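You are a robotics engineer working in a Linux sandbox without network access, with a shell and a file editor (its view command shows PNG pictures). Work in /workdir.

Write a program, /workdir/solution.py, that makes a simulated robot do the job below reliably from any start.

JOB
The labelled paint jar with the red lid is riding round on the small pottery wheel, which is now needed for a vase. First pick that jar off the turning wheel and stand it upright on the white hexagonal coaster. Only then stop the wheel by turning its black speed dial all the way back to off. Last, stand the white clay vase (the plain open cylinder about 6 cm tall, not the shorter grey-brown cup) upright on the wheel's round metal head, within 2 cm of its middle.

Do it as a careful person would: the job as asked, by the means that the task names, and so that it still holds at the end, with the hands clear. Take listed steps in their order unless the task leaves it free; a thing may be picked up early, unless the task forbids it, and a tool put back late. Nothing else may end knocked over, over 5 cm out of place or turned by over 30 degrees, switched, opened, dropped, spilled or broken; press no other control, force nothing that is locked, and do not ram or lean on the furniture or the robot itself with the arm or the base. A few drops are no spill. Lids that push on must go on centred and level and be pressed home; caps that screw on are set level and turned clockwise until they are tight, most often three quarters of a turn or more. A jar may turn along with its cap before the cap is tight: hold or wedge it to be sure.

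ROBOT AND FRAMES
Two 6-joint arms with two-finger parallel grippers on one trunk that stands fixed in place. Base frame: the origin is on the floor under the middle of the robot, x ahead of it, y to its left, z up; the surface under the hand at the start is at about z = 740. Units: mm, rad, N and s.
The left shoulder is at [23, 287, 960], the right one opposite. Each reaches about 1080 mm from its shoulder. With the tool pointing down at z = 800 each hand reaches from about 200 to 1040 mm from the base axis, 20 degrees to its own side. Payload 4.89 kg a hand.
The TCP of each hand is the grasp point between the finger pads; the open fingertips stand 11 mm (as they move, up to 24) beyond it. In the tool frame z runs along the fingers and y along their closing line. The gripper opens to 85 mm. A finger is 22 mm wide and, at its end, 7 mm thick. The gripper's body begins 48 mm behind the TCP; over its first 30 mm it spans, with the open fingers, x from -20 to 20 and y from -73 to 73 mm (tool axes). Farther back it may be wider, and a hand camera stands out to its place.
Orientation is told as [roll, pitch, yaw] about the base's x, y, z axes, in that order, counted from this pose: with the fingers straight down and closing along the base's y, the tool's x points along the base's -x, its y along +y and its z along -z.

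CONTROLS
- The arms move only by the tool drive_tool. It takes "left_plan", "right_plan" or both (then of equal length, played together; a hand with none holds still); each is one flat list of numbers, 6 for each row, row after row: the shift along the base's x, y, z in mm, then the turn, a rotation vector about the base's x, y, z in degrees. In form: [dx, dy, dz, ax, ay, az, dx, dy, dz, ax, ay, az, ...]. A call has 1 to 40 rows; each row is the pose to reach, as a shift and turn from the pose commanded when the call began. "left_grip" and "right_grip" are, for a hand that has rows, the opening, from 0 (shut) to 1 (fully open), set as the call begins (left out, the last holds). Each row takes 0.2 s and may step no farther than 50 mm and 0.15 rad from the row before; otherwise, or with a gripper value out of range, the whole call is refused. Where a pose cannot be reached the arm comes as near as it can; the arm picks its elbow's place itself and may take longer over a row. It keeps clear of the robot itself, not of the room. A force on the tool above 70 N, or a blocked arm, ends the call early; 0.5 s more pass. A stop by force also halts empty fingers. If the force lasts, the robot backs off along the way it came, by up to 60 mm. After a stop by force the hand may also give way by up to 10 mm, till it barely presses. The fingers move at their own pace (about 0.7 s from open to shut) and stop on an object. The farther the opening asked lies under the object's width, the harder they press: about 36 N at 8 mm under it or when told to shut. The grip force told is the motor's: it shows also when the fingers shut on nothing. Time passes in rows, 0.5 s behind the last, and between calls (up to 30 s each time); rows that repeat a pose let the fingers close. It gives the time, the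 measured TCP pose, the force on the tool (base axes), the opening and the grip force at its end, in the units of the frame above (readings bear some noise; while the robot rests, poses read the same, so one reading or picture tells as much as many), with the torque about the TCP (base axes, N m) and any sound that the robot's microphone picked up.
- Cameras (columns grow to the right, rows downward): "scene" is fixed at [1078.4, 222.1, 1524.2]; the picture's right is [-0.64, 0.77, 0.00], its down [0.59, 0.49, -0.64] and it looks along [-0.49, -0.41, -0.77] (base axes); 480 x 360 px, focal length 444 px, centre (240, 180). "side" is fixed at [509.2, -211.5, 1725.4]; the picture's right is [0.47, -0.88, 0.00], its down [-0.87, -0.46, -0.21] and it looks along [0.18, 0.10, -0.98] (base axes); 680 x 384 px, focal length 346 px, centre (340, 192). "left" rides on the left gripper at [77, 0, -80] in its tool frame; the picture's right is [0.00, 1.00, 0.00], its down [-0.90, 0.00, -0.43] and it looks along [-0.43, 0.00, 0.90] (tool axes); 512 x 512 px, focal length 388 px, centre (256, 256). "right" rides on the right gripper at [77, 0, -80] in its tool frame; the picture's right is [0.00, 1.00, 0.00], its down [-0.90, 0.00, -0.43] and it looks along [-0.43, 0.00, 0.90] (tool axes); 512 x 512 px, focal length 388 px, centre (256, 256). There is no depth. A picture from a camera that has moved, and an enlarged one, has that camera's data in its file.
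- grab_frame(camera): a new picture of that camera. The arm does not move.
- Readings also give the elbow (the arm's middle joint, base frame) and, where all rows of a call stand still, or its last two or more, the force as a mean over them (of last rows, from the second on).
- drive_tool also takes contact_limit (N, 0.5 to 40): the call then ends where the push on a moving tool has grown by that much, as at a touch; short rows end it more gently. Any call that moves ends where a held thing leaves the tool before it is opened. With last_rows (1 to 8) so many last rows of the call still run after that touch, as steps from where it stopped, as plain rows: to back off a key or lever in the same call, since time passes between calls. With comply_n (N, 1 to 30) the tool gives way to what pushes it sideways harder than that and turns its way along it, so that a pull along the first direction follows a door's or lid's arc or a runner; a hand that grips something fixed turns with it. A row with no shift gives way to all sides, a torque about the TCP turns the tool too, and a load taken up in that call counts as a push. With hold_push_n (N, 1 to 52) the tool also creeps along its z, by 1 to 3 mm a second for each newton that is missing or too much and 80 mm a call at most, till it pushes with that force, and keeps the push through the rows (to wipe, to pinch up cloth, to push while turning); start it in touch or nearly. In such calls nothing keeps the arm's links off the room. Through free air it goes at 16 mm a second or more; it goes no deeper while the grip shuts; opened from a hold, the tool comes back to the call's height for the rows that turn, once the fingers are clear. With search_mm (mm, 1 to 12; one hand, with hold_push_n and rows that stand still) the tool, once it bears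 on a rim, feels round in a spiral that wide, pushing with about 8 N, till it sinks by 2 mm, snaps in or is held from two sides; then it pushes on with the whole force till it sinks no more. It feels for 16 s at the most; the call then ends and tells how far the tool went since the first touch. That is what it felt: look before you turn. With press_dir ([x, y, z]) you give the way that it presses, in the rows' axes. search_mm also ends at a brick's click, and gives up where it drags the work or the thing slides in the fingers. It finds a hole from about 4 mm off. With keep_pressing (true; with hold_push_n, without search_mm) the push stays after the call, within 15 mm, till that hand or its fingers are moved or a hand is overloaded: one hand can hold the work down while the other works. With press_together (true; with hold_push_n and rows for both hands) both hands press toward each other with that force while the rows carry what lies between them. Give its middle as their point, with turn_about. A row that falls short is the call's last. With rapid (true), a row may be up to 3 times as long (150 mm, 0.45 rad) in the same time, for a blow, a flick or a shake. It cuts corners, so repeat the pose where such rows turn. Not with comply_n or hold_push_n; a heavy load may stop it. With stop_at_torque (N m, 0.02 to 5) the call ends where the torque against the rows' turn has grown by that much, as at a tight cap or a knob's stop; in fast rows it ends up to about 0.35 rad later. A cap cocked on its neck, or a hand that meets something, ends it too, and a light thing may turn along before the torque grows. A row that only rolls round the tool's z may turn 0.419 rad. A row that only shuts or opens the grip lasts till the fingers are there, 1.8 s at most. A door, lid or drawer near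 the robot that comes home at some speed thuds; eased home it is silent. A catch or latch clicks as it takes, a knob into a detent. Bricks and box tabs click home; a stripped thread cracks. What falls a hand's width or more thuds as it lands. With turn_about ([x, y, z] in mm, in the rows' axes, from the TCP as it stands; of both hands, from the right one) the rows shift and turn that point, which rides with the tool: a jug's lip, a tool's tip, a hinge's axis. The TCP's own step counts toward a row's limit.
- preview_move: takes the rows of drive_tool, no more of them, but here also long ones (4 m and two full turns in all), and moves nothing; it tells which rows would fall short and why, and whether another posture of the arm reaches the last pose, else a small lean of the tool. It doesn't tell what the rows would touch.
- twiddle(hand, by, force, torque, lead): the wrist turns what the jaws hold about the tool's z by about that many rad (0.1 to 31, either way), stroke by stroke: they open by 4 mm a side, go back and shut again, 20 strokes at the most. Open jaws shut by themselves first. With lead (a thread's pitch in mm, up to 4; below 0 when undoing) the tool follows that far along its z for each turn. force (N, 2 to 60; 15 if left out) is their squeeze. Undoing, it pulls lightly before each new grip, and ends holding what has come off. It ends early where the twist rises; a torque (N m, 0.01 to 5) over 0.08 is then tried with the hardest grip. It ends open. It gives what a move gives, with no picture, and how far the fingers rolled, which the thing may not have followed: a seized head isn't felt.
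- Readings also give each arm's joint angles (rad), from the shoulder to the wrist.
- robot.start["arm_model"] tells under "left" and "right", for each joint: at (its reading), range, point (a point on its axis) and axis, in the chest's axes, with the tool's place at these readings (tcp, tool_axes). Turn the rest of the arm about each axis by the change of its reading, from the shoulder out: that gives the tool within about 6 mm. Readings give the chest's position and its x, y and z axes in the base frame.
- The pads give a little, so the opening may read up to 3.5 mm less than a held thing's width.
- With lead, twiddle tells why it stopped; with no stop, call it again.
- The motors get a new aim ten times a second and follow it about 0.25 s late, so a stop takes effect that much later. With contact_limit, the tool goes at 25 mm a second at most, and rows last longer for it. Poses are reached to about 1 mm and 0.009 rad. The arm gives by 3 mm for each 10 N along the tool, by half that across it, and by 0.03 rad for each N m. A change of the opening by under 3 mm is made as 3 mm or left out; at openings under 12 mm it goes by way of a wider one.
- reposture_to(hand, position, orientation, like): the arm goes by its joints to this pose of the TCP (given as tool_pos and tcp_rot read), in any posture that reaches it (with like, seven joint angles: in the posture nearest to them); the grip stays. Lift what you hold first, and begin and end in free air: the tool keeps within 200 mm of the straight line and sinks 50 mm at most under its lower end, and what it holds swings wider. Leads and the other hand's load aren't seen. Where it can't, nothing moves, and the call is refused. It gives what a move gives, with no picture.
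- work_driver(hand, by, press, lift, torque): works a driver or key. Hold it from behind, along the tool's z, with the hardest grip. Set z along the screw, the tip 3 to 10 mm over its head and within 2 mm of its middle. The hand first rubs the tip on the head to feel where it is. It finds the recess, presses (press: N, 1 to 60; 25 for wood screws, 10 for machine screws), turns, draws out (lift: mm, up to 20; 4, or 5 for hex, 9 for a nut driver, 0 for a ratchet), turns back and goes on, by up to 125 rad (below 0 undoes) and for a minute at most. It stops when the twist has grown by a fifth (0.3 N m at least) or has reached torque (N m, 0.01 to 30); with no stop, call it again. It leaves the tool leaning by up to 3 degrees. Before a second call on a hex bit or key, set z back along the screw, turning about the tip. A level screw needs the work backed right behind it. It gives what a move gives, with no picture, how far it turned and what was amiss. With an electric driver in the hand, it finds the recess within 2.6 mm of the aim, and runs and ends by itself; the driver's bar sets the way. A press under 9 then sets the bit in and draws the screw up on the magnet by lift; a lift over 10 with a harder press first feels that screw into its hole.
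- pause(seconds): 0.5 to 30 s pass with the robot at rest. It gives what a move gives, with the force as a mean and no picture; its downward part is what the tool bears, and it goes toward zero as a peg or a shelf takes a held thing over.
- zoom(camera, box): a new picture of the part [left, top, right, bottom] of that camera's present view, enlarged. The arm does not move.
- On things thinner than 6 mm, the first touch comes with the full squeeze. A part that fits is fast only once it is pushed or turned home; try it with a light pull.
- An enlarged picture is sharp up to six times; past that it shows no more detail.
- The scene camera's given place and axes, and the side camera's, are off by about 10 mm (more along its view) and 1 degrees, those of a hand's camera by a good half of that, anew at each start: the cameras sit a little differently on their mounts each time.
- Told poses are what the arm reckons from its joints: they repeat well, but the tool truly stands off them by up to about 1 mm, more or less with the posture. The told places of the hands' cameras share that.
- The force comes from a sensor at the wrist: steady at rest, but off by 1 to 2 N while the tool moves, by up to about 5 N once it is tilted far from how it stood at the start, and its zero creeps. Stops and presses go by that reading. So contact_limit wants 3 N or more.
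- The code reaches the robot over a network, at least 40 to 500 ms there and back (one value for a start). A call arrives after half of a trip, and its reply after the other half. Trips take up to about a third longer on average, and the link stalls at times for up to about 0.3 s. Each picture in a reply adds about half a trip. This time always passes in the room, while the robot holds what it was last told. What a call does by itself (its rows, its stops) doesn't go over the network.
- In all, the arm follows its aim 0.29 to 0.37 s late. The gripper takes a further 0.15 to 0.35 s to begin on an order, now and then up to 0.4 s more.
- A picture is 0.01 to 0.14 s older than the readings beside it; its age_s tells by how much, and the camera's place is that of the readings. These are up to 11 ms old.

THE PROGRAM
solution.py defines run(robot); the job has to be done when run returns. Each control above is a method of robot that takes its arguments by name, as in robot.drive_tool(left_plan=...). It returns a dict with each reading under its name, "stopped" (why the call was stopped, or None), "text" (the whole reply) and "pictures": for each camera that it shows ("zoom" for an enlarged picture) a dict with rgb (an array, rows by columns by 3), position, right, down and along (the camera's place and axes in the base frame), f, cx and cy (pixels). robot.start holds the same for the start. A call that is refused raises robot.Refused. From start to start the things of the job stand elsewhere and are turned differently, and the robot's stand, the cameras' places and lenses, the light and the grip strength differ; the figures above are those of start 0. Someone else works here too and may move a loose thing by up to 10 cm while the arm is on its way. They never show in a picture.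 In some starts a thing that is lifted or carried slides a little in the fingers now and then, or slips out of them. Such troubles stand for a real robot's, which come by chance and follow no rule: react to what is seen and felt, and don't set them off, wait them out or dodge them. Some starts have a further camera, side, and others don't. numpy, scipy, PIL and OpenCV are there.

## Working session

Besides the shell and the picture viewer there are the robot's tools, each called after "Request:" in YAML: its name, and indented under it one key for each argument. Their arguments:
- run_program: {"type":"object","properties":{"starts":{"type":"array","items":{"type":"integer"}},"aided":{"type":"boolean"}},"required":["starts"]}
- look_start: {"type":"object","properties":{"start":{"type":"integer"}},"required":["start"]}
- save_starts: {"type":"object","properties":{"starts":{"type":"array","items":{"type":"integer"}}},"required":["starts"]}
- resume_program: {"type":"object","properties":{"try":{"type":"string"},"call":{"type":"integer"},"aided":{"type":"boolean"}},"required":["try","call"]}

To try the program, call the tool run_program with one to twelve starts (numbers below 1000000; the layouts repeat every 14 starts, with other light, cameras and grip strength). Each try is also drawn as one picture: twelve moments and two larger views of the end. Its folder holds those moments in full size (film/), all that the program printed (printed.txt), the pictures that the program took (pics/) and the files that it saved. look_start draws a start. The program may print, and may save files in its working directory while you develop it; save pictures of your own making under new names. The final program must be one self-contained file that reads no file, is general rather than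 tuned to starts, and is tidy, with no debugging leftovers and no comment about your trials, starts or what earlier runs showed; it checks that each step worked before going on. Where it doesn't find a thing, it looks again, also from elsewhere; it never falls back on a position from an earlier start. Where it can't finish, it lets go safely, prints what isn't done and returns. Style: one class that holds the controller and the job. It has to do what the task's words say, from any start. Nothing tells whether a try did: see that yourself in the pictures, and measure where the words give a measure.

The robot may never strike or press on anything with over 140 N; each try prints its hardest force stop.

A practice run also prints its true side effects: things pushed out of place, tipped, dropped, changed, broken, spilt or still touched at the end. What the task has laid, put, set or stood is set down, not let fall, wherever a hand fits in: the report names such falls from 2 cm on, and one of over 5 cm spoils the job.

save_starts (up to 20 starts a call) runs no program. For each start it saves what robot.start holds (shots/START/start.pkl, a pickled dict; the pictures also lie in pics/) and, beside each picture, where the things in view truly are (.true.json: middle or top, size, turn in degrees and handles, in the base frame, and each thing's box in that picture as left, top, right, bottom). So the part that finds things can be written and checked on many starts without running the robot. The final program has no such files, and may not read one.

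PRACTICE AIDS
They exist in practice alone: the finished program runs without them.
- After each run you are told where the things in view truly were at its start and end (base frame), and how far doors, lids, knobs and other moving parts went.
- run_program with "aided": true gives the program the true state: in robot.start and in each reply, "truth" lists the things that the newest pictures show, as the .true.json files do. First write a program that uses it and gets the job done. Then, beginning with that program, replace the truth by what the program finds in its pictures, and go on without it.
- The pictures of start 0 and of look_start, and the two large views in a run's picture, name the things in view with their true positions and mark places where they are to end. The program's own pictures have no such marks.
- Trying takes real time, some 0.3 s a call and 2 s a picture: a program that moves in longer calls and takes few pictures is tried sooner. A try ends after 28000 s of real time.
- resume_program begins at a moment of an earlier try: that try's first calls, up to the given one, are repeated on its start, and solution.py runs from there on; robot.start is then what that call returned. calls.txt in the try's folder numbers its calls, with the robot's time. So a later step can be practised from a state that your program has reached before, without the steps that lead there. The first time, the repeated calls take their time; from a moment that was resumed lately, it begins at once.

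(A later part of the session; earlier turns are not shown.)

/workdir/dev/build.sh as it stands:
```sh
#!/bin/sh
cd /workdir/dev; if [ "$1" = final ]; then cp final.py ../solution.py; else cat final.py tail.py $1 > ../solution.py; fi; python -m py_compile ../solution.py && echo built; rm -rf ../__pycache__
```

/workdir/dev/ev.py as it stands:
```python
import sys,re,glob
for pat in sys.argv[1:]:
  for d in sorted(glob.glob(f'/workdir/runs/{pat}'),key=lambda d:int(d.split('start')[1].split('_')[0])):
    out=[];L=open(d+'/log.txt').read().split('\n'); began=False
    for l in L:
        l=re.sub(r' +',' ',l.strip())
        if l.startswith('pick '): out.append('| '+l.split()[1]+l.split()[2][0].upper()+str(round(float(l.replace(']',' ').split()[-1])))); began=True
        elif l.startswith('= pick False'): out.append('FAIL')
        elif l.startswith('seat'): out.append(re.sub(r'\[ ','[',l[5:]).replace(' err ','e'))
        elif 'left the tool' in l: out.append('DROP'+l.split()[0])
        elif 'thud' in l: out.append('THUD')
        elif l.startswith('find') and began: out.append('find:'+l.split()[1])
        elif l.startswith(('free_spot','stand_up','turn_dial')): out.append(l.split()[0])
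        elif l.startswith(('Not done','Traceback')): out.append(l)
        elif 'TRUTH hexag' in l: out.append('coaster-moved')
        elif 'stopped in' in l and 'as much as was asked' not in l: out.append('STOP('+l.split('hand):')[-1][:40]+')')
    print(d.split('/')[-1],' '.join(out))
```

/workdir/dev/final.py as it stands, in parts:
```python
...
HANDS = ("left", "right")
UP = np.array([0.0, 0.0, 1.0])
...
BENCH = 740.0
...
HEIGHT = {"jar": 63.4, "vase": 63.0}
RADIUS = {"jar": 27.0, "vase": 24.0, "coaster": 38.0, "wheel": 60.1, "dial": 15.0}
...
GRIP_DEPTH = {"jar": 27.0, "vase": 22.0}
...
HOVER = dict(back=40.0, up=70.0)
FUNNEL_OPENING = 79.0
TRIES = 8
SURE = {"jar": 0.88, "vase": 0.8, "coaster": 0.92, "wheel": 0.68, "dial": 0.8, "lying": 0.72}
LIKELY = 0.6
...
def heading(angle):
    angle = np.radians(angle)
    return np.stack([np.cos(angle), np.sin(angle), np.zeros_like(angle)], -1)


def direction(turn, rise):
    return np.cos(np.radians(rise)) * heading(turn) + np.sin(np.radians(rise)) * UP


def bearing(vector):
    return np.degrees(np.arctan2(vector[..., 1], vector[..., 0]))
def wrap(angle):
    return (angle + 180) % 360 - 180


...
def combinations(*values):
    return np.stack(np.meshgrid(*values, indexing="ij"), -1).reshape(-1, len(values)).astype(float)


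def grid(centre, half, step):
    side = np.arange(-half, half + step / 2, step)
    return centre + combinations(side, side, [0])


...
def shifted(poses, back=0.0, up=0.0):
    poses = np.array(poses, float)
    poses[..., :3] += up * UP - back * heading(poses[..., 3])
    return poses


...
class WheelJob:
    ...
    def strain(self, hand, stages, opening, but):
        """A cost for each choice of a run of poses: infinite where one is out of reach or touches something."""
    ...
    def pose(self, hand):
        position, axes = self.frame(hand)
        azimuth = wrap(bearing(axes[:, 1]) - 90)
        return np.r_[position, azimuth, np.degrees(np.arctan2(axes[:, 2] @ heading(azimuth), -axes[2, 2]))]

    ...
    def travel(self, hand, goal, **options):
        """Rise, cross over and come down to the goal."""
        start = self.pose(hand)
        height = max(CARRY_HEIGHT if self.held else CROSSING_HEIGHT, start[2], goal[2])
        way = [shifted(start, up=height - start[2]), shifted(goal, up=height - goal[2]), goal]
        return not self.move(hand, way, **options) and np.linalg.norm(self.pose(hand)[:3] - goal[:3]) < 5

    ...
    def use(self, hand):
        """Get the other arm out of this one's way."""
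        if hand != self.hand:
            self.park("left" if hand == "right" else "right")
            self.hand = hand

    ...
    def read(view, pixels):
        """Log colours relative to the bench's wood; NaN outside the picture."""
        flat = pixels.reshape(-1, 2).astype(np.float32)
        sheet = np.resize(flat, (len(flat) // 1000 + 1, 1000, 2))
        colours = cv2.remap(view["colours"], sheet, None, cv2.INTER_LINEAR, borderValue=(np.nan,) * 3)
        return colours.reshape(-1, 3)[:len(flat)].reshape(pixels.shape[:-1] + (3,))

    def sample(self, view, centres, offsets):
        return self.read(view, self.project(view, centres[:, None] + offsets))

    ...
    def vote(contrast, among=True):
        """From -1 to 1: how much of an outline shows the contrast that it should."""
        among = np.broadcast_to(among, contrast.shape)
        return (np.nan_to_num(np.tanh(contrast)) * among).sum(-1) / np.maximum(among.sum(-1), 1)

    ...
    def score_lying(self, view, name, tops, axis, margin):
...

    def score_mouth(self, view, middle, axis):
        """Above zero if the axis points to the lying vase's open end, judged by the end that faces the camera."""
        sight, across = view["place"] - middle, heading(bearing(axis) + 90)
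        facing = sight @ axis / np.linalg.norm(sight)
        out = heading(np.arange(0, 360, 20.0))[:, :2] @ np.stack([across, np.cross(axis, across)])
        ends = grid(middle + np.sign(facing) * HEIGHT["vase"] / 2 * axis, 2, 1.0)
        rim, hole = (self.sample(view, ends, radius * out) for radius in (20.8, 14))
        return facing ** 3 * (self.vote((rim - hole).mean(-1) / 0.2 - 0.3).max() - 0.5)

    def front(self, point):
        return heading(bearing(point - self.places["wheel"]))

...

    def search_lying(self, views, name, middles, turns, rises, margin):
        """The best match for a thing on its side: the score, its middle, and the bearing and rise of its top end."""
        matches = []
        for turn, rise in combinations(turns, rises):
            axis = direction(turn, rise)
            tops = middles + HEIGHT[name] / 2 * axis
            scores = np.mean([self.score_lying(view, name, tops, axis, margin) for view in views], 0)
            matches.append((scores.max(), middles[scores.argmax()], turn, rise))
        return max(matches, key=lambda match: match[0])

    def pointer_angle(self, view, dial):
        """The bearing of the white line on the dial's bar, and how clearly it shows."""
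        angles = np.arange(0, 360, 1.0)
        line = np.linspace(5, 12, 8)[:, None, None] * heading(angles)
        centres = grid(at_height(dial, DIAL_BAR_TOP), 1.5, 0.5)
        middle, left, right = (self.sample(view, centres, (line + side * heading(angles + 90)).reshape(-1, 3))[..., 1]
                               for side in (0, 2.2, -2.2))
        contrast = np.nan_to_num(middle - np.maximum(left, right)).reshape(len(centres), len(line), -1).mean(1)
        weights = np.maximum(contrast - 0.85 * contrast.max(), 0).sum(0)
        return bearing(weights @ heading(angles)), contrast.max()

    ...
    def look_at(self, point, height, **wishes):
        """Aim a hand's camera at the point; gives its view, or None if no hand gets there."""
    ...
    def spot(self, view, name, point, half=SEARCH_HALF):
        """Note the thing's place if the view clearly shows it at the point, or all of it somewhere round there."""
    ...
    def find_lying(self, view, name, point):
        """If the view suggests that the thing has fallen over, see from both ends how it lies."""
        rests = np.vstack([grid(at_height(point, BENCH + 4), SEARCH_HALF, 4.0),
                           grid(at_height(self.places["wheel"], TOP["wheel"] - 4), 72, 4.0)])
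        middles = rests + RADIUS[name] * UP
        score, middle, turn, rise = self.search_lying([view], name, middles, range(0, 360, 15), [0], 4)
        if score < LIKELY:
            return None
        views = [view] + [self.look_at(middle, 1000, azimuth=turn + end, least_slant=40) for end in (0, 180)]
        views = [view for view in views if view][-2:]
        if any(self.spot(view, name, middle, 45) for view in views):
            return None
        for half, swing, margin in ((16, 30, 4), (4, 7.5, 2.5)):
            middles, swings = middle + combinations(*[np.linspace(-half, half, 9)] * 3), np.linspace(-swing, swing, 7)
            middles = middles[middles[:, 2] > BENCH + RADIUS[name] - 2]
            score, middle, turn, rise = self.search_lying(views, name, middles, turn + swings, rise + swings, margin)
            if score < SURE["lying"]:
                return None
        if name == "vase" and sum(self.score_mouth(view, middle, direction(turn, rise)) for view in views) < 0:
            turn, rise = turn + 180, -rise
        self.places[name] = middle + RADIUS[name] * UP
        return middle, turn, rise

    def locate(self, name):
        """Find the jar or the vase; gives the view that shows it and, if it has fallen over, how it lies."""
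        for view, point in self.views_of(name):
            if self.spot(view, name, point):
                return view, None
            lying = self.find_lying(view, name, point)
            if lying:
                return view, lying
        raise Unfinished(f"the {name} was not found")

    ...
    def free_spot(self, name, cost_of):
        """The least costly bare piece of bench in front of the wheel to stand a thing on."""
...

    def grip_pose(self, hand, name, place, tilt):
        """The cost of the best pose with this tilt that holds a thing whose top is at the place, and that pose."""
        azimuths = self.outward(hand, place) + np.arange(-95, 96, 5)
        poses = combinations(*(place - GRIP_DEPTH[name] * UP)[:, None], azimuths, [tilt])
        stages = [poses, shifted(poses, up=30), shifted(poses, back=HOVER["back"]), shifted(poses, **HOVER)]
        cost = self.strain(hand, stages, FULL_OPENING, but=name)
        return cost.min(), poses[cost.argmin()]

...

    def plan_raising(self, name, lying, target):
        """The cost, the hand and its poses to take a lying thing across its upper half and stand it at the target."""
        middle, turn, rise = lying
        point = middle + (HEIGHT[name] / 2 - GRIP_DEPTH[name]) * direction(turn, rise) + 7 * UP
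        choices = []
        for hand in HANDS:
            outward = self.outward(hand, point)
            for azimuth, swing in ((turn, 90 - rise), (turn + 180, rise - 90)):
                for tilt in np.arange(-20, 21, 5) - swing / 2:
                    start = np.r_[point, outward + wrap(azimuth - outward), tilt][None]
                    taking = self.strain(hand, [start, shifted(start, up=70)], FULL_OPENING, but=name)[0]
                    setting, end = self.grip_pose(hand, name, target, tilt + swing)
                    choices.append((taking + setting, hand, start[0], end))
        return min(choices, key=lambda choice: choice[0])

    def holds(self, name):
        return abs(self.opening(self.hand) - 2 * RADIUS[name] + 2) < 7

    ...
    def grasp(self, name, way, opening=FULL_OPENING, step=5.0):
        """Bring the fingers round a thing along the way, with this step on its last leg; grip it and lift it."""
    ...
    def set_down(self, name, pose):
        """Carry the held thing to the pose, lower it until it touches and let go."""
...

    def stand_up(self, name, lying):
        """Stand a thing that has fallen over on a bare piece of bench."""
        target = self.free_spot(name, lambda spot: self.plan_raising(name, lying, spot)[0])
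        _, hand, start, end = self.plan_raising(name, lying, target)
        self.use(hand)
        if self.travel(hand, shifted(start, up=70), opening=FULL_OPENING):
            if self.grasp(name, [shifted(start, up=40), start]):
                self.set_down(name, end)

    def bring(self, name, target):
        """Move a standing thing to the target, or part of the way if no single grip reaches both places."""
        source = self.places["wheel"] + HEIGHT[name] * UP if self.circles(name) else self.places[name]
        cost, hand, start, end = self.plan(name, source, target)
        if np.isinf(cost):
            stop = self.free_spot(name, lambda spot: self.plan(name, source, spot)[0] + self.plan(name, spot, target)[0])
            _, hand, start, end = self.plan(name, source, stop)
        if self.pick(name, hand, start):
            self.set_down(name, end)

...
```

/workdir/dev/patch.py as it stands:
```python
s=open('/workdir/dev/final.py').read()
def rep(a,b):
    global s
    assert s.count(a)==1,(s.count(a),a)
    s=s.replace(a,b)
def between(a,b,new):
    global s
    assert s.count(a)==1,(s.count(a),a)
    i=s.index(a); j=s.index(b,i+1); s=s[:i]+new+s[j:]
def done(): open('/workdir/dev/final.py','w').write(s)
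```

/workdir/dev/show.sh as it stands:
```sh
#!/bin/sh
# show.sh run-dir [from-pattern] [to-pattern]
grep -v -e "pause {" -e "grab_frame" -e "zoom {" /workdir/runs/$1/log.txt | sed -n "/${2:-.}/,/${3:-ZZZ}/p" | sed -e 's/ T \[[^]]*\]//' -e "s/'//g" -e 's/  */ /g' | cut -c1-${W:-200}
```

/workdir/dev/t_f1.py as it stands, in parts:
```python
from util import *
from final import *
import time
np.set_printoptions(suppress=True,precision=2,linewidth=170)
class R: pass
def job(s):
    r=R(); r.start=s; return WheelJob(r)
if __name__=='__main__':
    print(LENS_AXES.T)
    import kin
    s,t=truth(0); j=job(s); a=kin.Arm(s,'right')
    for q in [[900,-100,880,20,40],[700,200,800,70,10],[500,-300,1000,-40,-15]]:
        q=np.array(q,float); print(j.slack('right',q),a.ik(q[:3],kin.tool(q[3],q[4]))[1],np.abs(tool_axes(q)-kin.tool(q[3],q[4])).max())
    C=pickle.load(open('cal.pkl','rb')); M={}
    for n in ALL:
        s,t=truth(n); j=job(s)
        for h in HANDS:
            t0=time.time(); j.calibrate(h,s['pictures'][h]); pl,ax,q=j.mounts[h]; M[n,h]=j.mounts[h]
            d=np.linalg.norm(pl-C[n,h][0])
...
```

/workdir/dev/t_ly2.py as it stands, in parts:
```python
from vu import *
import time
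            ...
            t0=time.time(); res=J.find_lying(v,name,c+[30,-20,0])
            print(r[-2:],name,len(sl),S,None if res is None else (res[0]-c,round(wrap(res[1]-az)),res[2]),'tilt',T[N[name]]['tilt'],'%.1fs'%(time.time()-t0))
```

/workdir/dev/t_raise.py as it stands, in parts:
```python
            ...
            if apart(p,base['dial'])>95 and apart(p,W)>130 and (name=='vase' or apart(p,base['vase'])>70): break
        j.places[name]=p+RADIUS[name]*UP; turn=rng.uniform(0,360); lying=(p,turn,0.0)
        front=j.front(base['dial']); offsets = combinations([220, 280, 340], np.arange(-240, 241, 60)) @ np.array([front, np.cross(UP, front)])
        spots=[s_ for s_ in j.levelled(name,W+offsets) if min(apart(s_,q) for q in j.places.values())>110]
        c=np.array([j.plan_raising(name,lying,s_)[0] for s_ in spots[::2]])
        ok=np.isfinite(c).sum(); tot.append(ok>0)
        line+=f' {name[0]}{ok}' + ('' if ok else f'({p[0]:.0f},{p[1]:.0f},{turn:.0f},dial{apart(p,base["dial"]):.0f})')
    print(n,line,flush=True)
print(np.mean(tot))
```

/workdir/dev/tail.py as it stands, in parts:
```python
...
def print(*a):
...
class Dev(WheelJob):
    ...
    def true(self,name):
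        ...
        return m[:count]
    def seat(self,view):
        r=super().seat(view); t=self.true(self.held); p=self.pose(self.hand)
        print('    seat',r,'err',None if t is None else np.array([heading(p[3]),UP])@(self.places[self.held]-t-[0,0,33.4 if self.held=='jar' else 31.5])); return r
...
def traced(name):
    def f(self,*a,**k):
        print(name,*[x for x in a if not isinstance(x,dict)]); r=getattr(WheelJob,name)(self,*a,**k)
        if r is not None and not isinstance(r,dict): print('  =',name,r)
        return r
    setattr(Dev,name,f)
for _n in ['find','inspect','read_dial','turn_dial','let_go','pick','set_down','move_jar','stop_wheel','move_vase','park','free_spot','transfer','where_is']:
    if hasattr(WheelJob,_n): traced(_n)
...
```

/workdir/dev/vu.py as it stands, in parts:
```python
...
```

```bash
cd /workdir/dev; cat > p3.py <<'EOF'
from patch import *
rep('''def direction(turn, rise):
    return np.cos(np.radians(rise)) * heading(turn) + np.sin(np.radians(rise)) * UP


''','')
between('''    def score_mouth(self''','''    def front(self''','''    def score_mouth(self, view, middle, turn):
        """Above zero if the lying vase's open end has this bearing, judged by the end that faces the camera."""
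        sight = view["place"] - middle
        facing = sight @ heading(turn) / np.linalg.norm(sight)
        out = heading(np.arange(0, 360, 20.0))[:, :2] @ np.stack([heading(turn + 90), UP])
        ends = grid(middle + np.sign(facing) * HEIGHT["vase"] / 2 * heading(turn), 2, 1.0)
        rim, hole = (self.sample(view, ends, radius * out) for radius in (20.8, 14))
        return facing ** 3 * (self.vote((rim - hole).mean(-1) / 0.2 - 0.3).max() - 0.5)

''')
between('''    def search_lying(self''','''    def pointer_angle''','''    def search_lying(self, views, name, middles, turns, margin):
        """The best match for a thing on its side: the score, its middle and the bearing of its top end."""
        scores = np.mean([[self.score_lying(view, name, middles + HEIGHT[name] / 2 * axis, axis, margin)
                           for axis in heading(turns)] for view in views], 0)
        turn, middle = np.unravel_index(scores.argmax(), scores.shape)
        return scores.max(), middles[middle], turns[turn]

''')
between('''        middles = rests + RADIUS''','''    def locate(self''','''        score, middle, turn = self.search_lying([view], name, rests + RADIUS[name] * UP, np.arange(0, 360, 15.0), 4)
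        if score < LIKELY:
            return None
        views = [view] + [self.look_at(middle, 1000, azimuth=turn + end, least_slant=40) for end in (0, 180)]
        views = [view for view in views if view][-2:]
        if any(self.spot(view, name, middle, 45) for view in views):
            return None
        for half, swing, margin in ((20, 30, 4), (4, 7.5, 2.5)):
            middles = middle + combinations(*[np.linspace(-half, half, 11)] * 3)
            middles = middles[middles[:, 2] > BENCH + RADIUS[name] - 2]
            score, middle, turn = self.search_lying(views, name, middles, turn + np.linspace(-swing, swing, 9), margin)
            if score < SURE["lying"]:
                return None
        if name == "vase" and sum(self.score_mouth(view, middle, turn) for view in views) < 0:
            turn += 180
        self.places[name] = middle + RADIUS[name] * UP
        return middle, turn

''')
rep('''    def grip_pose(self, hand, name, place, tilt):
        """The cost of the best pose with this tilt that holds a thing whose top is at the place, and that pose."""
        azimuths = self.outward(hand, place) + np.arange(-95, 96, 5)
''','''    def grip_pose(self, hand, name, place, tilt, twists=range(-95, 96, 5)):
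        """The cost of the best pose with this tilt that holds a thing whose top is at the place, and that pose."""
        azimuths = self.outward(hand, place) + np.array(twists)
''')
between('''    def plan_raising(self''','''    def holds(self''','''    def lying_grips(self, name, middle, turn):
        """The ways to take a lying thing across its upper half: the cost, the hand, its pose, the tilt to raise it."""
        point = middle + (HEIGHT[name] / 2 - GRIP_DEPTH[name]) * heading(turn) + LYING_GRIP * UP
        for hand in HANDS:
            outward = self.outward(hand, point)
            for azimuth, swing in ((turn, 90), (turn + 180, -90)):
                poses = combinations(*point[:, None], [outward + wrap(azimuth - outward)], np.arange(-65, 56, 10))
                costs = self.strain(hand, [poses, shifted(poses, up=70)], 2 * RADIUS[name] + LYING_PLAY, but=name)
                yield from ((cost, hand, pose, pose[4] + swing) for cost, pose in zip(costs, poses) if cost < np.inf)

    def plan_raising(self, name, grips, target):
        """The cost, the hand and its poses to stand a lying thing at the target, or else to lay it there crosswise."""
        laid = target + (GRIP_DEPTH[name] + RADIUS[name] + LYING_GRIP - HEIGHT[name]) * UP
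        choices = [(np.inf,)]
        for taking, hand, start, tilt in grips:
            standing = abs(tilt) < 70
            setting, end = (self.grip_pose(hand, name, target, tilt) if standing
                            else self.grip_pose(hand, name, laid, start[4], twists=(-80, 80)))
            choices.append((taking + setting + (0 if standing else 1000), hand, start, end))
        return min(choices, key=lambda choice: choice[0])

''')
between('''    def stand_up(self''','''    def bring(self''','''    def stand_up(self, name, lying):
        """Bring a thing that has fallen over to a bare piece of bench and, if the grip allows, stand it up there."""
        grips = list(self.lying_grips(name, *lying))
        target = self.free_spot(name, lambda spot: self.plan_raising(name, grips, spot)[0])
        _, hand, start, end = self.plan_raising(name, grips, target)
        self.use(hand)
        if self.travel(hand, shifted(start, up=70)):
            if self.grasp(name, [shifted(start, up=45), start], 2 * RADIUS[name] + LYING_PLAY):
                self.set_down(name, end)

''')
rep('''FUNNEL_OPENING = 79.0
''','''FUNNEL_OPENING = 79.0
LYING_GRIP, LYING_PLAY = 7.0, 20.0  # how far over a lying thing's axis it is gripped, and how much wider than it
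''')
done()
EOF
python p3.py; sed -i 's/,res\[2\]),/),/' t_ly2.py; python t_ly2.py | cut -c1-110 | awk 'NR%3==2'
sed -i -e 's/lying=(p,turn,0.0)/lying=list(j.lying_grips(name,p,turn))/' -e 's/ok=np.isfinite(c).sum(); tot.append(ok>0)/ok=np.isfinite(c).sum(); tot.append([ok>0,c.min()<1000]); line+=" *" if 1000<c.min()<np.inf else " "/' -e "s/line+=f' {name/line+=f'{name/" -e 's/np.mean(tot)/np.mean(tot,0)/' -e 's/spots\[::2\]/spots[::3]/' t_raise.py; time python t_raise.py
```

```text
14 jar 1 [0.53] None tilt 93 1.8s
14 vase 2 [1.0, 0.84, 0.92] (array([2. , 3.2, 1.2]), -2) tilt 89 1.6s
16 jar 2 [0.95, 0.88, 0.9] (array([ 2. , -4. , -1.6]), 1) tilt 93 1.9s
16 vase 2 [1.0, 0.96, 0.97] (array([-0.4,  0. ,  1. ]), 2) tilt 89 1.7s
19 jar 2 [0.93, 0.87, 0.91] (array([ 0.4, -3.2, -1.6]), 1) tilt 93 1.7s
19 vase 2 [1.0, 0.94, 0.98] (array([2. , 0. , 3.6]), -1) tilt 88 1.8s
24 jar 2 [0.88, 0.64] None tilt 93 2.1s
24 vase 2 [1.0, 0.84, 0.92] (array([3.6, 2.4, 1.8]), -5) tilt 89 1.8s
25 vase 1 [1.0, 0.96, 1.0] (array([-0.4, -0.8,  0.2]), -2) tilt 88 1.7s
0  j5 v6 j5 v8 j5 v6 j5 v0(816,-137,320,dial102)
1  j6 *v8 j7 *v8 j4 *v7 j5 *v7
2  j6 v6 j5 *v6 j6 v6 j4 v5
3  *j4 v5 *j5 v4 j5 v4 j4 *v5
4  j3 v4 j3 v0(829,-84,346,dial103) j3 v5 j5 v5
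5  j5 v5 j7 v5 *j6 v4 j5 v7
6  j5 v6 j5 *v5 j5 v5 j5 v8
7  j6 *v6 *j5 v6 j6 *v6 j4 v7
8  *j4 v0(859,88,49,dial108) j3 v4 j4 *v4 j5 v6
9  *j6 *v6 j3 *v8 j7 v5 j6 v0(1076,163,211,dial196)
10  j3 v4 j4 *v5 *j4 v4 j3 v5
11  j6 v6 *j7 v7 j5 v6 *j3 v7
12  j2 v0(950,89,313,dial111) j3 v0(925,117,205,dial130) j4 v4 j3 v0(970,63,334,dial100)
13  j4 v0(1050,210,265,dial235) *j3 *v4 j2 *v4 j2 v0(993,125,83,dial138)
[0.92 0.7 ]
real	0m46.873s
user	0m45.507s
sys	0m2.497s
```

```bash
cd /workdir/dev; python - <<'EOF'
s=open('tail.py').read()
s=s.replace("['find','inspect','read_dial','turn_dial','let_go','pick','set_down','move_jar','stop_wheel','move_vase','park','free_spot','transfer','where_is']","['find','read_dial','turn_dial','let_go','pick','set_down','stop_wheel','park','free_spot','transfer','stand_up','find_lying','aim_jar']")
s=s.replace("if not isinstance(x,dict)]); r=","if not isinstance(x,dict) and not callable(x)]); r=")
s=s.replace("    def seat(self,view):","""    def search_lying(self,views,name,*a):
        m=super().search_lying(views,name,*a); t=self.true(name); print('    lying',name,len(views),round(float(m[0]),2),m[1],round(m[2]),'err',None if t is None else m[1]-t); return m
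    def seat(self,view):""")
open('tail.py','w').write(s)
s=open('ev.py').read()
s=s.replace("elif l.startswith('find') and began: out.append('find:'+l.split()[1])","elif l.startswith('find') and began: out.append(l.split()[0]+':'+l.split()[1])")
open('ev.py','w').write(s)
EOF
sh build.sh
```

```text
built
```

Request:
run_program:
  starts: [28,29,30,41]
  aided: true

```text
start 28: the program ran to its end; ended at 230 s after 81 calls; force stops 0; side effects: none; picture: runs/018_start28/film.png
truly, at the start (base frame, mm): red paint jar middle [977.0, -140.0, 872.0], turned 85.0 degrees; hexagonal clay coaster middle [541.0, -193.0, 743.0], turned -72.0 degrees; wheel speed dial middle [902.0, -81.0, 794.0], turned to 60.0 degrees (shut 0.0, open 120.0); dry clay vase middle [713.0, -84.0, 771.0], turned -99.0 degrees; top of the wheel head top [976.0, -155.0, 842.0], turned 95.0 degrees; clay roller middle [555.0, -513.0, 765.0], turned -135.0 degrees; lump of soft clay middle [498.0, -449.0, 766.0]; water bowl middle [714.0, -523.0, 768.0], turned -135.0 degrees; round clay coaster middle [584.0, -336.0, 743.0], turned -135.0 degrees; canvas board middle [513.0, -470.0, 746.0], turned -135.0 degrees; unpainted clay star middle [723.0, -335.0, 752.0], turned -135.0 degrees; water jug middle [856.0, -438.0, 812.0], turned 115.0 degrees; art brush middle [775.0, -695.0, 866.0], turned -117.0 degrees; water sprayer trigger middle [944.0, -356.0, 920.0], turned to -0.0 degrees (shut 0.0, open 20.0); art brush middle [805.0, -677.0, 864.0], turned -40.0 degrees; art brush middle [787.0, -698.0, 866.0], turned -85.0 degrees
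truly, at the end (base frame, mm): red paint jar middle [542.0, -193.0, 777.0], turned 54.0 degrees; hexagonal clay coaster middle [541.0, -193.0, 743.0], turned -72.0 degrees; wheel speed dial middle [902.0, -81.0, 794.0], turned to 0.0 degrees (shut 0.0, open 120.0); dry clay vase middle [975.0, -154.0, 873.0], turned -109.0 degrees; top of the wheel head top [976.0, -155.0, 842.0], turned 142.0 degrees; lump of soft clay middle [498.0, -449.0, 766.0]; clay roller middle [555.0, -513.0, 765.0], turned -135.0 degrees; canvas board middle [513.0, -470.0, 746.0], turned -135.0 degrees; round clay coaster middle [584.0, -336.0, 743.0], turned -135.0 degrees; pink sponge middle [485.0, -718.0, 756.0]; care card middle [569.0, -654.0, 740.0], its own corners [[499.0, -631.0, 740.0], [582.0, -727.0, 740.0], [640.0, -677.0, 740.0], [556.0, -581.0, 740.0]], 100% lying open; red paint jar lid middle [541.0, -193.0, 804.0], turned 54.0 degrees; wooden modelling spatula middle [635.0, -588.0, 742.0], turned -45.0 degrees; emery cloth middle [383.0, -736.0, 743.0], its own corners [[366.0, -682.0, 755.0], [284.0, -702.0, 744.0], [456.0, -828.0, 745.0], [466.0, -771.0, 740.0]], 100% lying open; water bowl middle [714.0, -523.0, 768.0], turned -135.0 degrees; sanding sponge middle [258.0, -721.0, 753.0]
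truly, parts that move: wheel speed dial turns from 0 (shut) to 120 (open) degrees: 60 at the start, -0 to 60 on the way, 0 at the end; water sprayer trigger turns from 0 (shut) to 20 (open) degrees: -0 at the start, -0 to -0 on the way, -0 at the end; wheel head turns from 0 (shut) to 180 (open) degrees: 6263.9 at the start, 6263.9 to 60037.1 on the way, 60036.7 at the end; kitchen scale tare button slides from 0 (shut) to 2 (open) mm: -0 at the start, -0 to -0 on the way, -0 at the end; top drawer slides from 0 (shut) to 304 (open) mm: 0 at the start, 0 to 0 on the way, 0 at the end

start 29: the program ran to its end; ended at 211 s after 80 calls; force stops 0; side effects: none; picture: runs/018_start29/film.png
truly, at the start (base frame, mm): red paint jar middle [1027.0, -50.0, 872.0], turned -1.0 degrees; hexagonal clay coaster middle [503.0, -34.0, 743.0], turned 120.0 degrees; wheel speed dial middle [937.0, 25.0, 794.0], turned to 60.0 degrees (shut 0.0, open 120.0); dry clay vase middle [970.0, 308.0, 771.0], turned 97.0 degrees; top of the wheel head top [1011.0, -49.0, 842.0], turned 9.0 degrees; lump of soft clay middle [533.0, -343.0, 766.0]; round clay coaster middle [619.0, -230.0, 743.0], turned -135.0 degrees; canvas board middle [548.0, -364.0, 746.0], turned -135.0 degrees; clay roller middle [590.0, -407.0, 765.0], turned -135.0 degrees; unpainted clay star middle [758.0, -229.0, 752.0], turned -135.0 degrees; ware board middle [778.0, -134.0, 744.0], turned -135.0 degrees; damp clay bowl middle [808.0, -171.0, 762.0], turned -135.0 degrees; water bowl middle [750.0, -417.0, 768.0], turned -135.0 degrees
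truly, at the end (base frame, mm): red paint jar middle [502.0, -36.0, 777.0], turned -29.0 degrees; hexagonal clay coaster middle [503.0, -34.0, 743.0], turned 120.0 degrees; wheel speed dial middle [937.0, 25.0, 794.0], turned to 0.0 degrees (shut 0.0, open 120.0); dry clay vase middle [1014.0, -50.0, 873.0], turned 74.0 degrees; top of the wheel head top [1011.0, -49.0, 842.0], turned 164.0 degrees; lump of soft clay middle [533.0, -343.0, 766.0]; pink sponge middle [520.0, -612.0, 756.0]; clay roller middle [590.0, -407.0, 765.0], turned -135.0 degrees; emery cloth middle [418.0, -630.0, 743.0], its own corners [[401.0, -576.0, 755.0], [319.0, -596.0, 744.0], [492.0, -722.0, 745.0], [501.0, -665.0, 740.0]], 100% lying open; canvas board middle [548.0, -364.0, 746.0], turned -135.0 degrees; sanding sponge middle [294.0, -615.0, 753.0]; care card middle [605.0, -548.0, 740.0], its own corners [[534.0, -525.0, 740.0], [618.0, -621.0, 740.0], [675.0, -571.0, 740.0], [592.0, -475.0, 740.0]], 100% lying open; rubber stamp middle [601.0, -679.0, 777.0], turned -125.0 degrees; clay chiminea middle [283.0, -728.0, 792.0], turned -151.0 degrees; wooden modelling spatula middle [670.0, -482.0, 742.0], turned -45.0 degrees
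truly, parts that move: wheel speed dial turns from 0 (shut) to 120 (open) degrees: 60 at the start, -0 to 60.2 on the way, 0 at the end; kitchen scale tare button slides from 0 (shut) to 2 (open) mm: -0 at the start, -0 to -0 on the way, -0 at the end; wheel head turns from 0 (shut) to 180 (open) degrees: 12740.3 at the start, 12740.3 to 56459.1 on the way, 56459.1 at the end; water sprayer trigger turns from 0 (shut) to 20 (open) degrees: -0 at the start, -0 to -0 on the way, -0 at the end; heat dial turns from 0 (shut) to 120 (open) degrees: 0 at the start, 0 to 0 on the way, 0 at the end; power knob turns from 0 (shut) to 70 (open) degrees: 0 at the start, 0 to 0 on the way, 0 at the end

start 30: the program ran to its end; ended at 212 s after 80 calls; force stops 0; side effects: none; picture: runs/018_start30/film.png
truly, at the start (base frame, mm): red paint jar middle [689.0, 591.0, 872.0], turned 138.0 degrees; hexagonal clay coaster middle [324.0, 312.0, 743.0], turned -161.0 degrees; wheel speed dial middle [595.0, 580.0, 794.0], turned to 60.0 degrees (shut 0.0, open 120.0); dry clay vase middle [489.0, 608.0, 771.0], turned -36.0 degrees; top of the wheel head top [700.0, 580.0, 842.0], turned 148.0 degrees; lump of soft clay middle [570.0, 34.0, 766.0]; red paint jar lid middle [689.0, 591.0, 899.0], turned 138.0 degrees; clay roller middle [655.0, 30.0, 765.0], turned -90.0 degrees; canvas board middle [595.0, 30.0, 746.0], turned -90.0 degrees; damp clay tile middle [553.0, 425.0, 752.0], turned -90.0 degrees; wheel head middle [700.0, 580.0, 838.0], turned to 2757.5 degrees (shut 0.0, open 180.0); round clay coaster middle [550.0, 175.0, 743.0], turned -90.0 degrees; damp clay cup middle [640.0, 435.0, 774.0], turned -90.0 degrees; mini pottery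 wheel middle [671.0, 580.0, 787.0], turned -90.0 degrees; kitchen scale tare button middle [534.0, 735.0, 759.0], slid to -0.0 (shut 0.0, open 2.0); wooden modelling spatula middle [765.0, 33.0, 742.0], turned 0.0 degrees
truly, at the end (base frame, mm): red paint jar middle [323.0, 310.0, 777.0], turned 106.0 degrees; hexagonal clay coaster middle [324.0, 312.0, 743.0], turned -161.0 degrees; wheel speed dial middle [595.0, 580.0, 794.0], turned to 0.0 degrees (shut 0.0, open 120.0); dry clay vase middle [700.0, 579.0, 873.0], turned -36.0 degrees; top of the wheel head top [700.0, 580.0, 842.0], turned -158.0 degrees; red paint jar lid middle [323.0, 310.0, 804.0], turned 106.0 degrees; damp clay tile middle [553.0, 425.0, 752.0], turned -90.0 degrees; wheel head middle [700.0, 580.0, 838.0], turned to 57531.6 degrees (shut 0.0, open 180.0); damp clay cup middle [640.0, 435.0, 774.0], turned -90.0 degrees; clay pinch bowl middle [617.0, -488.0, 751.0], turned -90.0 degrees; clay stopper middle [611.0, -527.0, 748.0], turned -90.0 degrees; clay chiminea middle [665.0, -415.0, 792.0], turned -106.0 degrees; ware board middle [595.0, 355.0, 744.0], turned -90.0 degrees; sanding sponge middle [593.0, -328.0, 753.0]; mini pottery wheel middle [671.0, 580.0, 787.0], turned -90.0 degrees; tall clay pot middle [672.0, -510.0, 761.0], turned -90.0 degrees
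truly, parts that move: wheel speed dial turns from 0 (shut) to 120 (open) degrees: 60 at the start, -0 to 60.5 on the way, 0 at the end; wheel head turns from 0 (shut) to 180 (open) degrees: 2757.5 at the start, 2757.5 to 57531.6 on the way, 57531.6 at the end; kitchen scale tare button slides from 0 (shut) to 2 (open) mm: -0 at the start, -0 to -0 on the way, -0 at the end; water sprayer trigger turns from 0 (shut) to 20 (open) degrees: -0 at the start, -0 to -0 on the way, -0 at the end; heat dial turns from 0 (shut) to 120 (open) degrees: 0 at the start, 0 to 0 on the way, 0 at the end

start 41: the program ran to its end; ended at 356 s after 134 calls; force stops 0; side effects: none; picture: runs/018_start41/film.png
truly, at the start (base frame, mm): red paint jar middle [1055.0, -71.0, 872.0], turned 60.0 degrees; hexagonal clay coaster middle [796.0, 164.0, 743.0], turned -31.0 degrees; wheel speed dial middle [972.0, -10.0, 794.0], turned to 60.0 degrees (shut 0.0, open 120.0); dry clay vase middle [970.0, 272.0, 771.0], turned 11.0 degrees; top of the wheel head top [1047.0, -85.0, 842.0], turned 70.0 degrees; lump of soft clay middle [569.0, -378.0, 766.0]; round clay coaster middle [654.0, -265.0, 743.0], turned -135.0 degrees; clay roller middle [626.0, -442.0, 765.0], turned -135.0 degrees; canvas board middle [583.0, -399.0, 746.0], turned -135.0 degrees; unpainted clay star middle [794.0, -264.0, 752.0], turned -135.0 degrees; water bowl middle [785.0, -452.0, 768.0], turned -135.0 degrees; damp clay bowl middle [843.0, -206.0, 762.0], turned -135.0 degrees; ware board middle [813.0, -170.0, 744.0], turned -135.0 degrees; water sprayer trigger middle [1014.0, -286.0, 920.0], turned to -0.0 degrees (shut 0.0, open 20.0); water jug middle [926.0, -368.0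, 812.0], turned 115.0 degrees; wooden modelling spatula middle [706.0, -517.0, 742.0], turned -45.0 degrees
truly, at the end (base frame, mm): red paint jar middle [652.0, -262.0, 777.0], turned -104.0 degrees; hexagonal clay coaster middle [796.0, 164.0, 743.0], turned -31.0 degrees; wheel speed dial middle [972.0, -10.0, 794.0], turned to 0.0 degrees (shut 0.0, open 120.0); dry clay vase middle [1043.0, -83.0, 873.0], turned -6.0 degrees; top of the wheel head top [1047.0, -85.0, 842.0], turned 135.0 degrees; lump of soft clay middle [569.0, -378.0, 766.0]; clay roller middle [626.0, -442.0, 765.0], turned -135.0 degrees; sanding sponge middle [329.0, -651.0, 753.0]; canvas board middle [583.0, -399.0, 746.0], turned -135.0 degrees; emery cloth middle [453.0, -665.0, 743.0], its own corners [[437.0, -611.0, 755.0], [355.0, -631.0, 744.0], [527.0, -757.0, 745.0], [536.0, -700.0, 740.0]], 100% lying open; pink sponge middle [555.0, -647.0, 756.0]; red paint jar lid middle [652.0, -262.0, 804.0], turned -104.0 degrees; care card middle [640.0, -583.0, 740.0], its own corners [[570.0, -560.0, 740.0], [653.0, -656.0, 740.0], [710.0, -606.0, 740.0], [627.0, -510.0, 740.0]], 100% lying open
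truly, parts that move: wheel speed dial turns from 0 (shut) to 120 (open) degrees: 60 at the start, -0 to 60 on the way, 0 at the end; water sprayer trigger turns from 0 (shut) to 20 (open) degrees: -0 at the start, -0 to -0 on the way, -0 at the end; kitchen scale tare button slides from 0 (shut) to 2 (open) mm: -0 at the start, -0 to -0 on the way, -0 at the end; wheel head turns from 0 (shut) to 180 (open) degrees: 10022.3 at the start, 10022.3 to 80549.9 on the way, 80549.9 at the end; top drawer slides from 0 (shut) to 304 (open) mm: 0 at the start, 0 to 0 on the way, 0 at the end; heat dial turns from 0 (shut) to 120 (open) degrees: 0 at the start, 0 to 0 on the way, 0 at the end; power knob turns from 0 (shut) to 70 (open) degrees: 0 at the start, 0 to 0 on the way, 0 at the end
```

```bash
cd /workdir; python dev/ev.py '018_*' | cut -c1-300; W=190 sh dev/show.sh 018_start41 "find coaster" "stop_wheel"
```

```text
018_start28 | jarR40 [16. 24.5]e[2.2 -1.9] turn_dial | vaseR18
018_start29 | jarR40 [-1.2 4.3]e[0.7 0.1] turn_dial | vaseL52
018_start30 | jarL40 [11. 27.7]e[0.4 -0.4] turn_dial | vaseL0
018_start41 | jarR42 [0. 27.]e[23.2 18.3] find:coaster | jarR40 [1.8 27.7]e[0.9 -0.6] turn_dial free_spot | vaseL8 | vaseR42
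find coaster
 search coaster z 747 [(1.0, [793.0, 147.3]), (0.91, [654.1, -289.3]), (0.63, [1264.0, 285.0])] err [ -3. -16.7]
 search coaster z 747 [(0.79, [621.5, -553.9]), (0.78, [653.7, -268.3]), (0.58, [885.5, -292.8])] err [-174.5 -717.9]
 search coaster z 747 [(0.87, [793.3, 165.8]), (0.72, [1133.2, 599.3]), (0.61, [611.8, 108.5])] err [-2.7 1.8]
 search coaster z 747 [(1.0, [781.7, 169.5]), (0.7, [501.7, 766.4]), (0.63, [820.7, -83.2])] err [-14.3 5.5]
 #5 t=20.3 l rows=8 {left_grip: 1.0} -> [ 752.7 155. 1030. -10.6 -0.3] F [-0.9 0.2 0.2] open 85.1 0.0 
 search coaster z 747 [(1.0, [794.0, 163.8]), (0.03, [778.0, 141.3])] err [-2. -0.2]
find wheel
 search jar z 905 [(0.97, [1052.6, -80.8]), (0.49, [1040.6, -42.5]), (0.46, [482.8, -420.0])] err [12.6 18.2]
 search jar z 905 [(0.32, [974.1, -113.0]), (0.22, [941.8, -124.7]), (0.11, [649.8, -449.4])] err [-65.9 -14. ]
 search jar z 905 [(0.15, [548.6, 350.5]), (0.14, [607.4, 455.8]), (0.13, [522.6, 264.4])] err [-491.4 449.5]
 search jar z 905 [(0.99, [1041.4, -63.6]), (0.3, [1011.7, -55.1]), (0.18, [509.8, 421.1])] err [ 1.4 35.4]
 #8 t=25.9 l rows=9 {left_grip: 1.0} -> [ 755.9 36.4 1030. -19.1 48.2] F [-0.9 -0.1 -0.4] open 85.1 0.1 
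 search wheel z 842 [(0.76, [1038.0, -79.8]), (0.57, [1031.1, -74.1])] err [-9. 5.2]
read_dial
 #11 t=30.2 l rows=10 {left_grip: 1.0} -> [867.2 -67.9 980.1 -4.2 19.1] F [-0.1 -0.5 0.2] open 85.1 0.1 
 search dial z 792 [(0.99, [971.0, -10.9]), (0.34, [1054.3, 19.4])] err [-1. -0.9]
 search dial z 792 [(0.99, [970.8, -10.9]), (0.99, [970.9, -10.7])] err [-1.2 -0.9]
 pointer to turn 60.1 clarity 1.28
 = read_dial 60.135006641128626
find wheel
 #15 t=34.2 l rows=8 {left_grip: 1.0} -> [960.5 -51.8 961.9 -20. 35.6] F [-0.2 -1.1 0.2] open 85.1 0.0 
 search wheel z 842 [(0.89, [1042.7, -83.3]), (0.41, [1029.7, -89.3])] err [-4.3 1.7]
transfer jar coaster
 #18 t=37.6 l rows=6 {left_grip: 1.0} -> [ 953. -49.9 1025.6 -20. 39.1] F [-0.5 -1.1 -0.8] open 85.1 0.0 
 search jar z 905 [(0.99, [1057.2, -89.9]), (0.34, [1031.5, -84.8])] err [-4.8 -1.9]
pick jar right [1042.7 -83.3 878.4 16.5 42.5]
park left
 #21 t=44.8 l rows=24 {left_grip: 1.0} -> [ 419.5 479.5 1089.4 -0.4 0.1] F [ 0.2 -0.7 -0.6] open 85.1 0.1 
 #22 t=50.6 r rows=25 {right_grip: 1.0} -> [1004.6 -94.4 948.9 16.1 42.3] F [-2.3 -1.3 -1. ] open 85.1 0.0 
 search wheel z 842 [(0.78, [1045.0, -86.1]), (0.51, [1049.5, -87.5])] err [-2. -1.1]
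 #25 t=56.5 r rows=19 {contact_limit: 8, right_grip: 0.93} -> [ 985.3 -102.6 878.1 16.7 42.8] F [-2. -0.9 -1.5] open 79.2 0.1 
 #26 t=64.4 r rows=35 {contact_limit: 8} -> [995. -98.9 878. 16.7 42.8] F [-2.1 -1.2 -2.3] open 79.2 0.0 
 #27 t=72.2 r rows=35 {contact_limit: 8} -> [1005.2 -96.3 877.8 16.7 42.8] F [-2.2 -0.7 -1.2] open 79.2 0.1 
 #28 t=80.0 r rows=35 {contact_limit: 8} -> [1015.1 -93.7 877.9 16.7 42.8] F [-2.2 -0.6 -1.7] open 79.2 0.1 
 #29 t=87.6 r rows=34 {contact_limit: 8} -> [1024.7 -90.1 877.8 16.7 42.8] F [-2.6 -0.7 -1.4] open 79.2 0.0 
 TRUTH orbit 13.4
 #30 t=95.2 r rows=34 {contact_limit: 8} -> [1035. -87.1 877.6 16.7 42.7] F [-2.6 -1. -2. ] open 79.2 0.1 
 TRUTH orbit 12.0
 #31 t=102.8 r rows=34 {contact_limit: 8} -> [1044. -84.5 878. 16.7 42.8] F [-1.6 -0.8 -1.9] open 79.2 0.0 
 TRUTH orbit 10.8
 #32 t=105.5 r rows=3 {right_grip: 0.0} -> [1044.1 -84.7 878.3 16.7 42.6] F [-1.4 -0.9 -2.5] open 52.4 37.8 
 TRUTH orbit 13.2
 #33 t=108.2 r rows=5 {} -> [1044.1 -84.7 908.1 16.8 42.7] F [-2. -0.6 -3.2] open 51.7 32.9 
 TRUTH red paint jar [1023. -96. 883.] tilt 9 now None
 = pick True
set_down jar [794. 163.8 783.4 30.3 42.5]
 #34 t=112.4 r rows=17 {} -> [794. 164.2 833.6 30.1 42.3] F [-1.8 -1. -1.4] open 51.7 32.0 
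 TRUTH red paint jar [776. 149. 808.] tilt 8 now None
aim_jar [794. 163.8 783.4 30.3 42.5]
 seat [ 0. 27.] err [23.2 18.3]
 search coaster z 747 [(0.62, [797.5, 164.2]), (0.29, [782.7, 162.3])] err [1.5 0.2]
 search coaster z 747 [(0.66, [833.0, 181.1]), (0.62, [797.5, 164.2])] err [37. 17.1]
find coaster
 #37 t=117.0 r rows=11 {} -> [660.2 85.3 959.4 30.6 42.2] F [-1.8 -0.5 -2.4] open 52.1 32.6 
 TRUTH red paint jar [642. 70. 935.] tilt 8 now None
 search coaster z 747 [(0.04, [793.5, 163.7]), (-0.27, [778.2, 161.6])] err [-2.5 -0.3]
 search coaster z 747 [(0.59, [811.0, 279.8]), (0.58, [826.5, 210.5])] err [ 15. 115.8]
 #40 t=121.0 r rows=8 {} -> [ 587.8 43.9 1030.6 30.1 42.3] F [-2.2 -0.7 -2.4] open 52.1 32.3 
 TRUTH red paint jar [ 569. 28. 1006.] tilt 8 now None
 search coaster z 747 [(0.21, [808.2, 170.1]), (-0.13, [777.5, 153.8])] err [12.2 6.1]
 search coaster z 747 [(0.54, [849.0, 176.6]), (0.5, [908.2, 124.0])] err [53. 12.6]
 search coaster z 747 [(1.0, [793.0, 147.3]), (0.91, [654.2, -289.1]), (0.63, [831.3, -114.8])] err [ -3. -16.7]
 search coaster z 747 [(1.0, [781.7, 169.6]), (0.82, [445.4, 99.3]), (0.66, [743.0, -151.4])] err [-14.3 5.6]
 #47 t=132.8 r rows=11 {} -> [ 419.7 -246.3 1030. -10.5 42.2] F [-0.7 -0.3 -2.5] open 52.1 32.8 
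 TRUTH red paint jar [ 396. -246. 1005.] tilt 8 now None
 search coaster z 747 [(0.07, [667.9, -285.2]), (-0.21, [637.9, -294.3])] err [-128.1 -449.2]
 search coaster z 747 [(0.51, [549.2, -230.6]), (0.51, [722.8, -207.9])] err [-246.8 -394.6]
 #50 t=137.3 r rows=10 {} -> [ 241.9 -25.4 1029.8 31.7 42.3] F [-2. -1.3 -2.1] open 52.1 31.9 
 TRUTH red paint jar [ 224. -41. 1005.] tilt 8 now None
 search coaster z 747 [(0.19, [453.4, 111.2]), (0.02, [429.7, 91.0])] err [-342.6 -52.8]
 search coaster z 747 [(0.46, [388.8, -26.9]), (0.45, [483.1, 148.7])] err [-407.2 -190.9]
 #53 t=141.8 r rows=10 {} -> [ 509.4 -196.6 1030.2 11. 42.2] F [-1.9 -0.6 -2.8] open 52.1 31.7 
 TRUTH red paint jar [ 487. -205. 1005.] tilt 8 now None
 search coaster z 747 [(0.2, [758.1, -141.2]), (-0.02, [727.1, -159.3])] err [ -37.9 -305.2]
 search coaster z 747 [(0.94, [654.6, -266.2]), (0.58, [816.9, -316.9])] err [-141.4 -430.2]
 = aim_jar [ 654.6 -266.2 783.4 1.9 42.5]
 #56 t=146.9 r rows=13 {} -> [ 654.7 -266.3 833.7 1.9 42.3] F [-1.7 -0.8 -2.2] open 52.1 32.8 
 TRUTH red paint jar [ 631. -271. 809.] tilt 8 now None
 #57 t=149.9 r rows=12 {contact_limit: 6} -> [ 654.8 -266.1 803.7 1.9 42.6] F [-0.9 -0.5 -0.6] open 52.4 31.9 stopped in row 11 (right hand): the force on the tool changed by as much as was 
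 TRUTH red paint jar [ 631. -271. 779.] tilt 7 now None
let_go
 #58 t=151.7 r rows=3 {right_grip: 1.0} -> [ 654.7 -266.1 803.7 1.9 42.6] F [-1.5 -0.5 -1.2] open 85.1 0.1 
 TRUTH red paint jar [ 633. -272. 778.] tilt 4 now None
 #59 t=154.3 r rows=9 {} -> [ 614.3 -267.1 873.7 1.9 42.7] F [-1. -0.9 -2.2] open 85.1 0.1 
 #60 t=157.7 r rows=13 {right_grip: 1.0} -> [ 672.9 -265.7 960. 2. -6.1] F [-0.5 0. 0.4] open 85.1 0.0 
 search jar z 810 [(0.49, [638.3, -269.1]), (0.49, [638.3, -269.1])] err [5.3 2.9]
 search jar z 810 [(0.99, [632.9, -270.2]), (0.2, [668.0, -255.9])] err [-0.1 1.8]
 search coaster z 747 [(0.99, [657.4, -264.1]), (0.2, [641.1, -267.7])] err [-138.6 -428.1]
pick jar right [ 632.9 -270.2 783.4 1.6 40. ]
 #63 t=163.0 r rows=13 {right_grip: 1.0} -> [ 592.5 -271. 853.3 1.5 39.9] F [-0.9 -0.5 -1.1] open 85.1 0.1 
 search jar z 810 [(0.98, [632.5, -271.7]), (0.29, [635.3, -274.8])] err [-0.5 0.3]
 #66 t=167.7 r rows=13 {contact_limit: 8, right_grip: 1.0} -> [ 632.6 -271.2 823.5 1.5 39.9] F [-1.8 -0.6 -1.3] open 85.1 0.1 
 #67 t=170.7 r rows=11 {contact_limit: 8} -> [ 632.9 -271.4 783.8 1.5 39.9] F [-1.2 -0.7 -1.3] open 85.1 0.0 
 #68 t=172.8 r rows=3 {right_grip: 0.0} -> [ 632.7 -271.5 782.9 1.6 40.2] F [-1.5 -0.5 -1.2] open 52.8 37.5 
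 #69 t=174.6 r rows=5 {} -> [ 633.1 -271.4 813.1 1.6 40.2] F [-1.4 -0.7 -3.3] open 52.8 37.3 
 TRUTH red paint jar [ 633. -271. 808.] tilt 3 now None
 = pick True
set_down jar [ 657.4 -264.1 783.4 2.1 40. ]
aim_jar [ 657.4 -264.1 783.4 2.1 40. ]
 seat [ 1.8 27.7] err [ 0.9 -0.6]
 search coaster z 747 [(0.99, [654.1, -262.6]), (0.85, [649.7, -265.8])] err [-141.9 -426.6]
 = aim_jar [ 652.3 -262.7 782.7 2.2 40. ]
 #72 t=179.0 r rows=11 {contact_limit: 6} -> [ 652.2 -262.2 795.2 2. 40.2] F [-0.7 -0.9 -2.3] open 52.4 37.0 
 TRUTH red paint jar [ 653. -262. 790.] tilt 3 now None
 #73 t=181.9 r rows=38 {contact_limit: 4} -> [ 652. -262.3 783.3 2. 40.2] F [-0.9 -0.4 -0.8] open 52.4 37.5 stopped in row 11 (right hand): the force on the tool changed by as much as was as
 TRUTH red paint jar [ 652. -262. 778.] tilt 3 now None
let_go
 #74 t=183.9 r rows=3 {right_grip: 1.0} -> [ 652. -262.3 783.3 2. 40.2] F [-1.1 -0.2 -1.1] open 84.7 0.1 
 TRUTH red paint jar [ 652. -262. 777.] tilt 0 now None
 #75 t=186.6 r rows=9 {} -> [ 612.2 -263.7 853.1 2.1 39.9] F [-1.2 -0.9 -2.5] open 84.7 0.1 
 #76 t=190.0 r rows=13 {right_grip: 1.0} -> [ 669.2 -261.8 959.9 2.4 -6.1] F [-0.8 -0.2 0.4] open 84.7 0.1 
 search jar z 810 [(1.0, [650.3, -263.0]), (0.56, [644.2, -263.8])] err [-1.7 -1. ]
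 search coaster z 747 [(0.89, [650.1, -265.6]), (0.72, [646.4, -266.1])] err [-145.9 -429.6]
 search coaster z 747 [(0.89, [650.1, -265.6]), (0.65, [723.7, -202.7])] err [-145.9 -429.6]
stop_wheel
```

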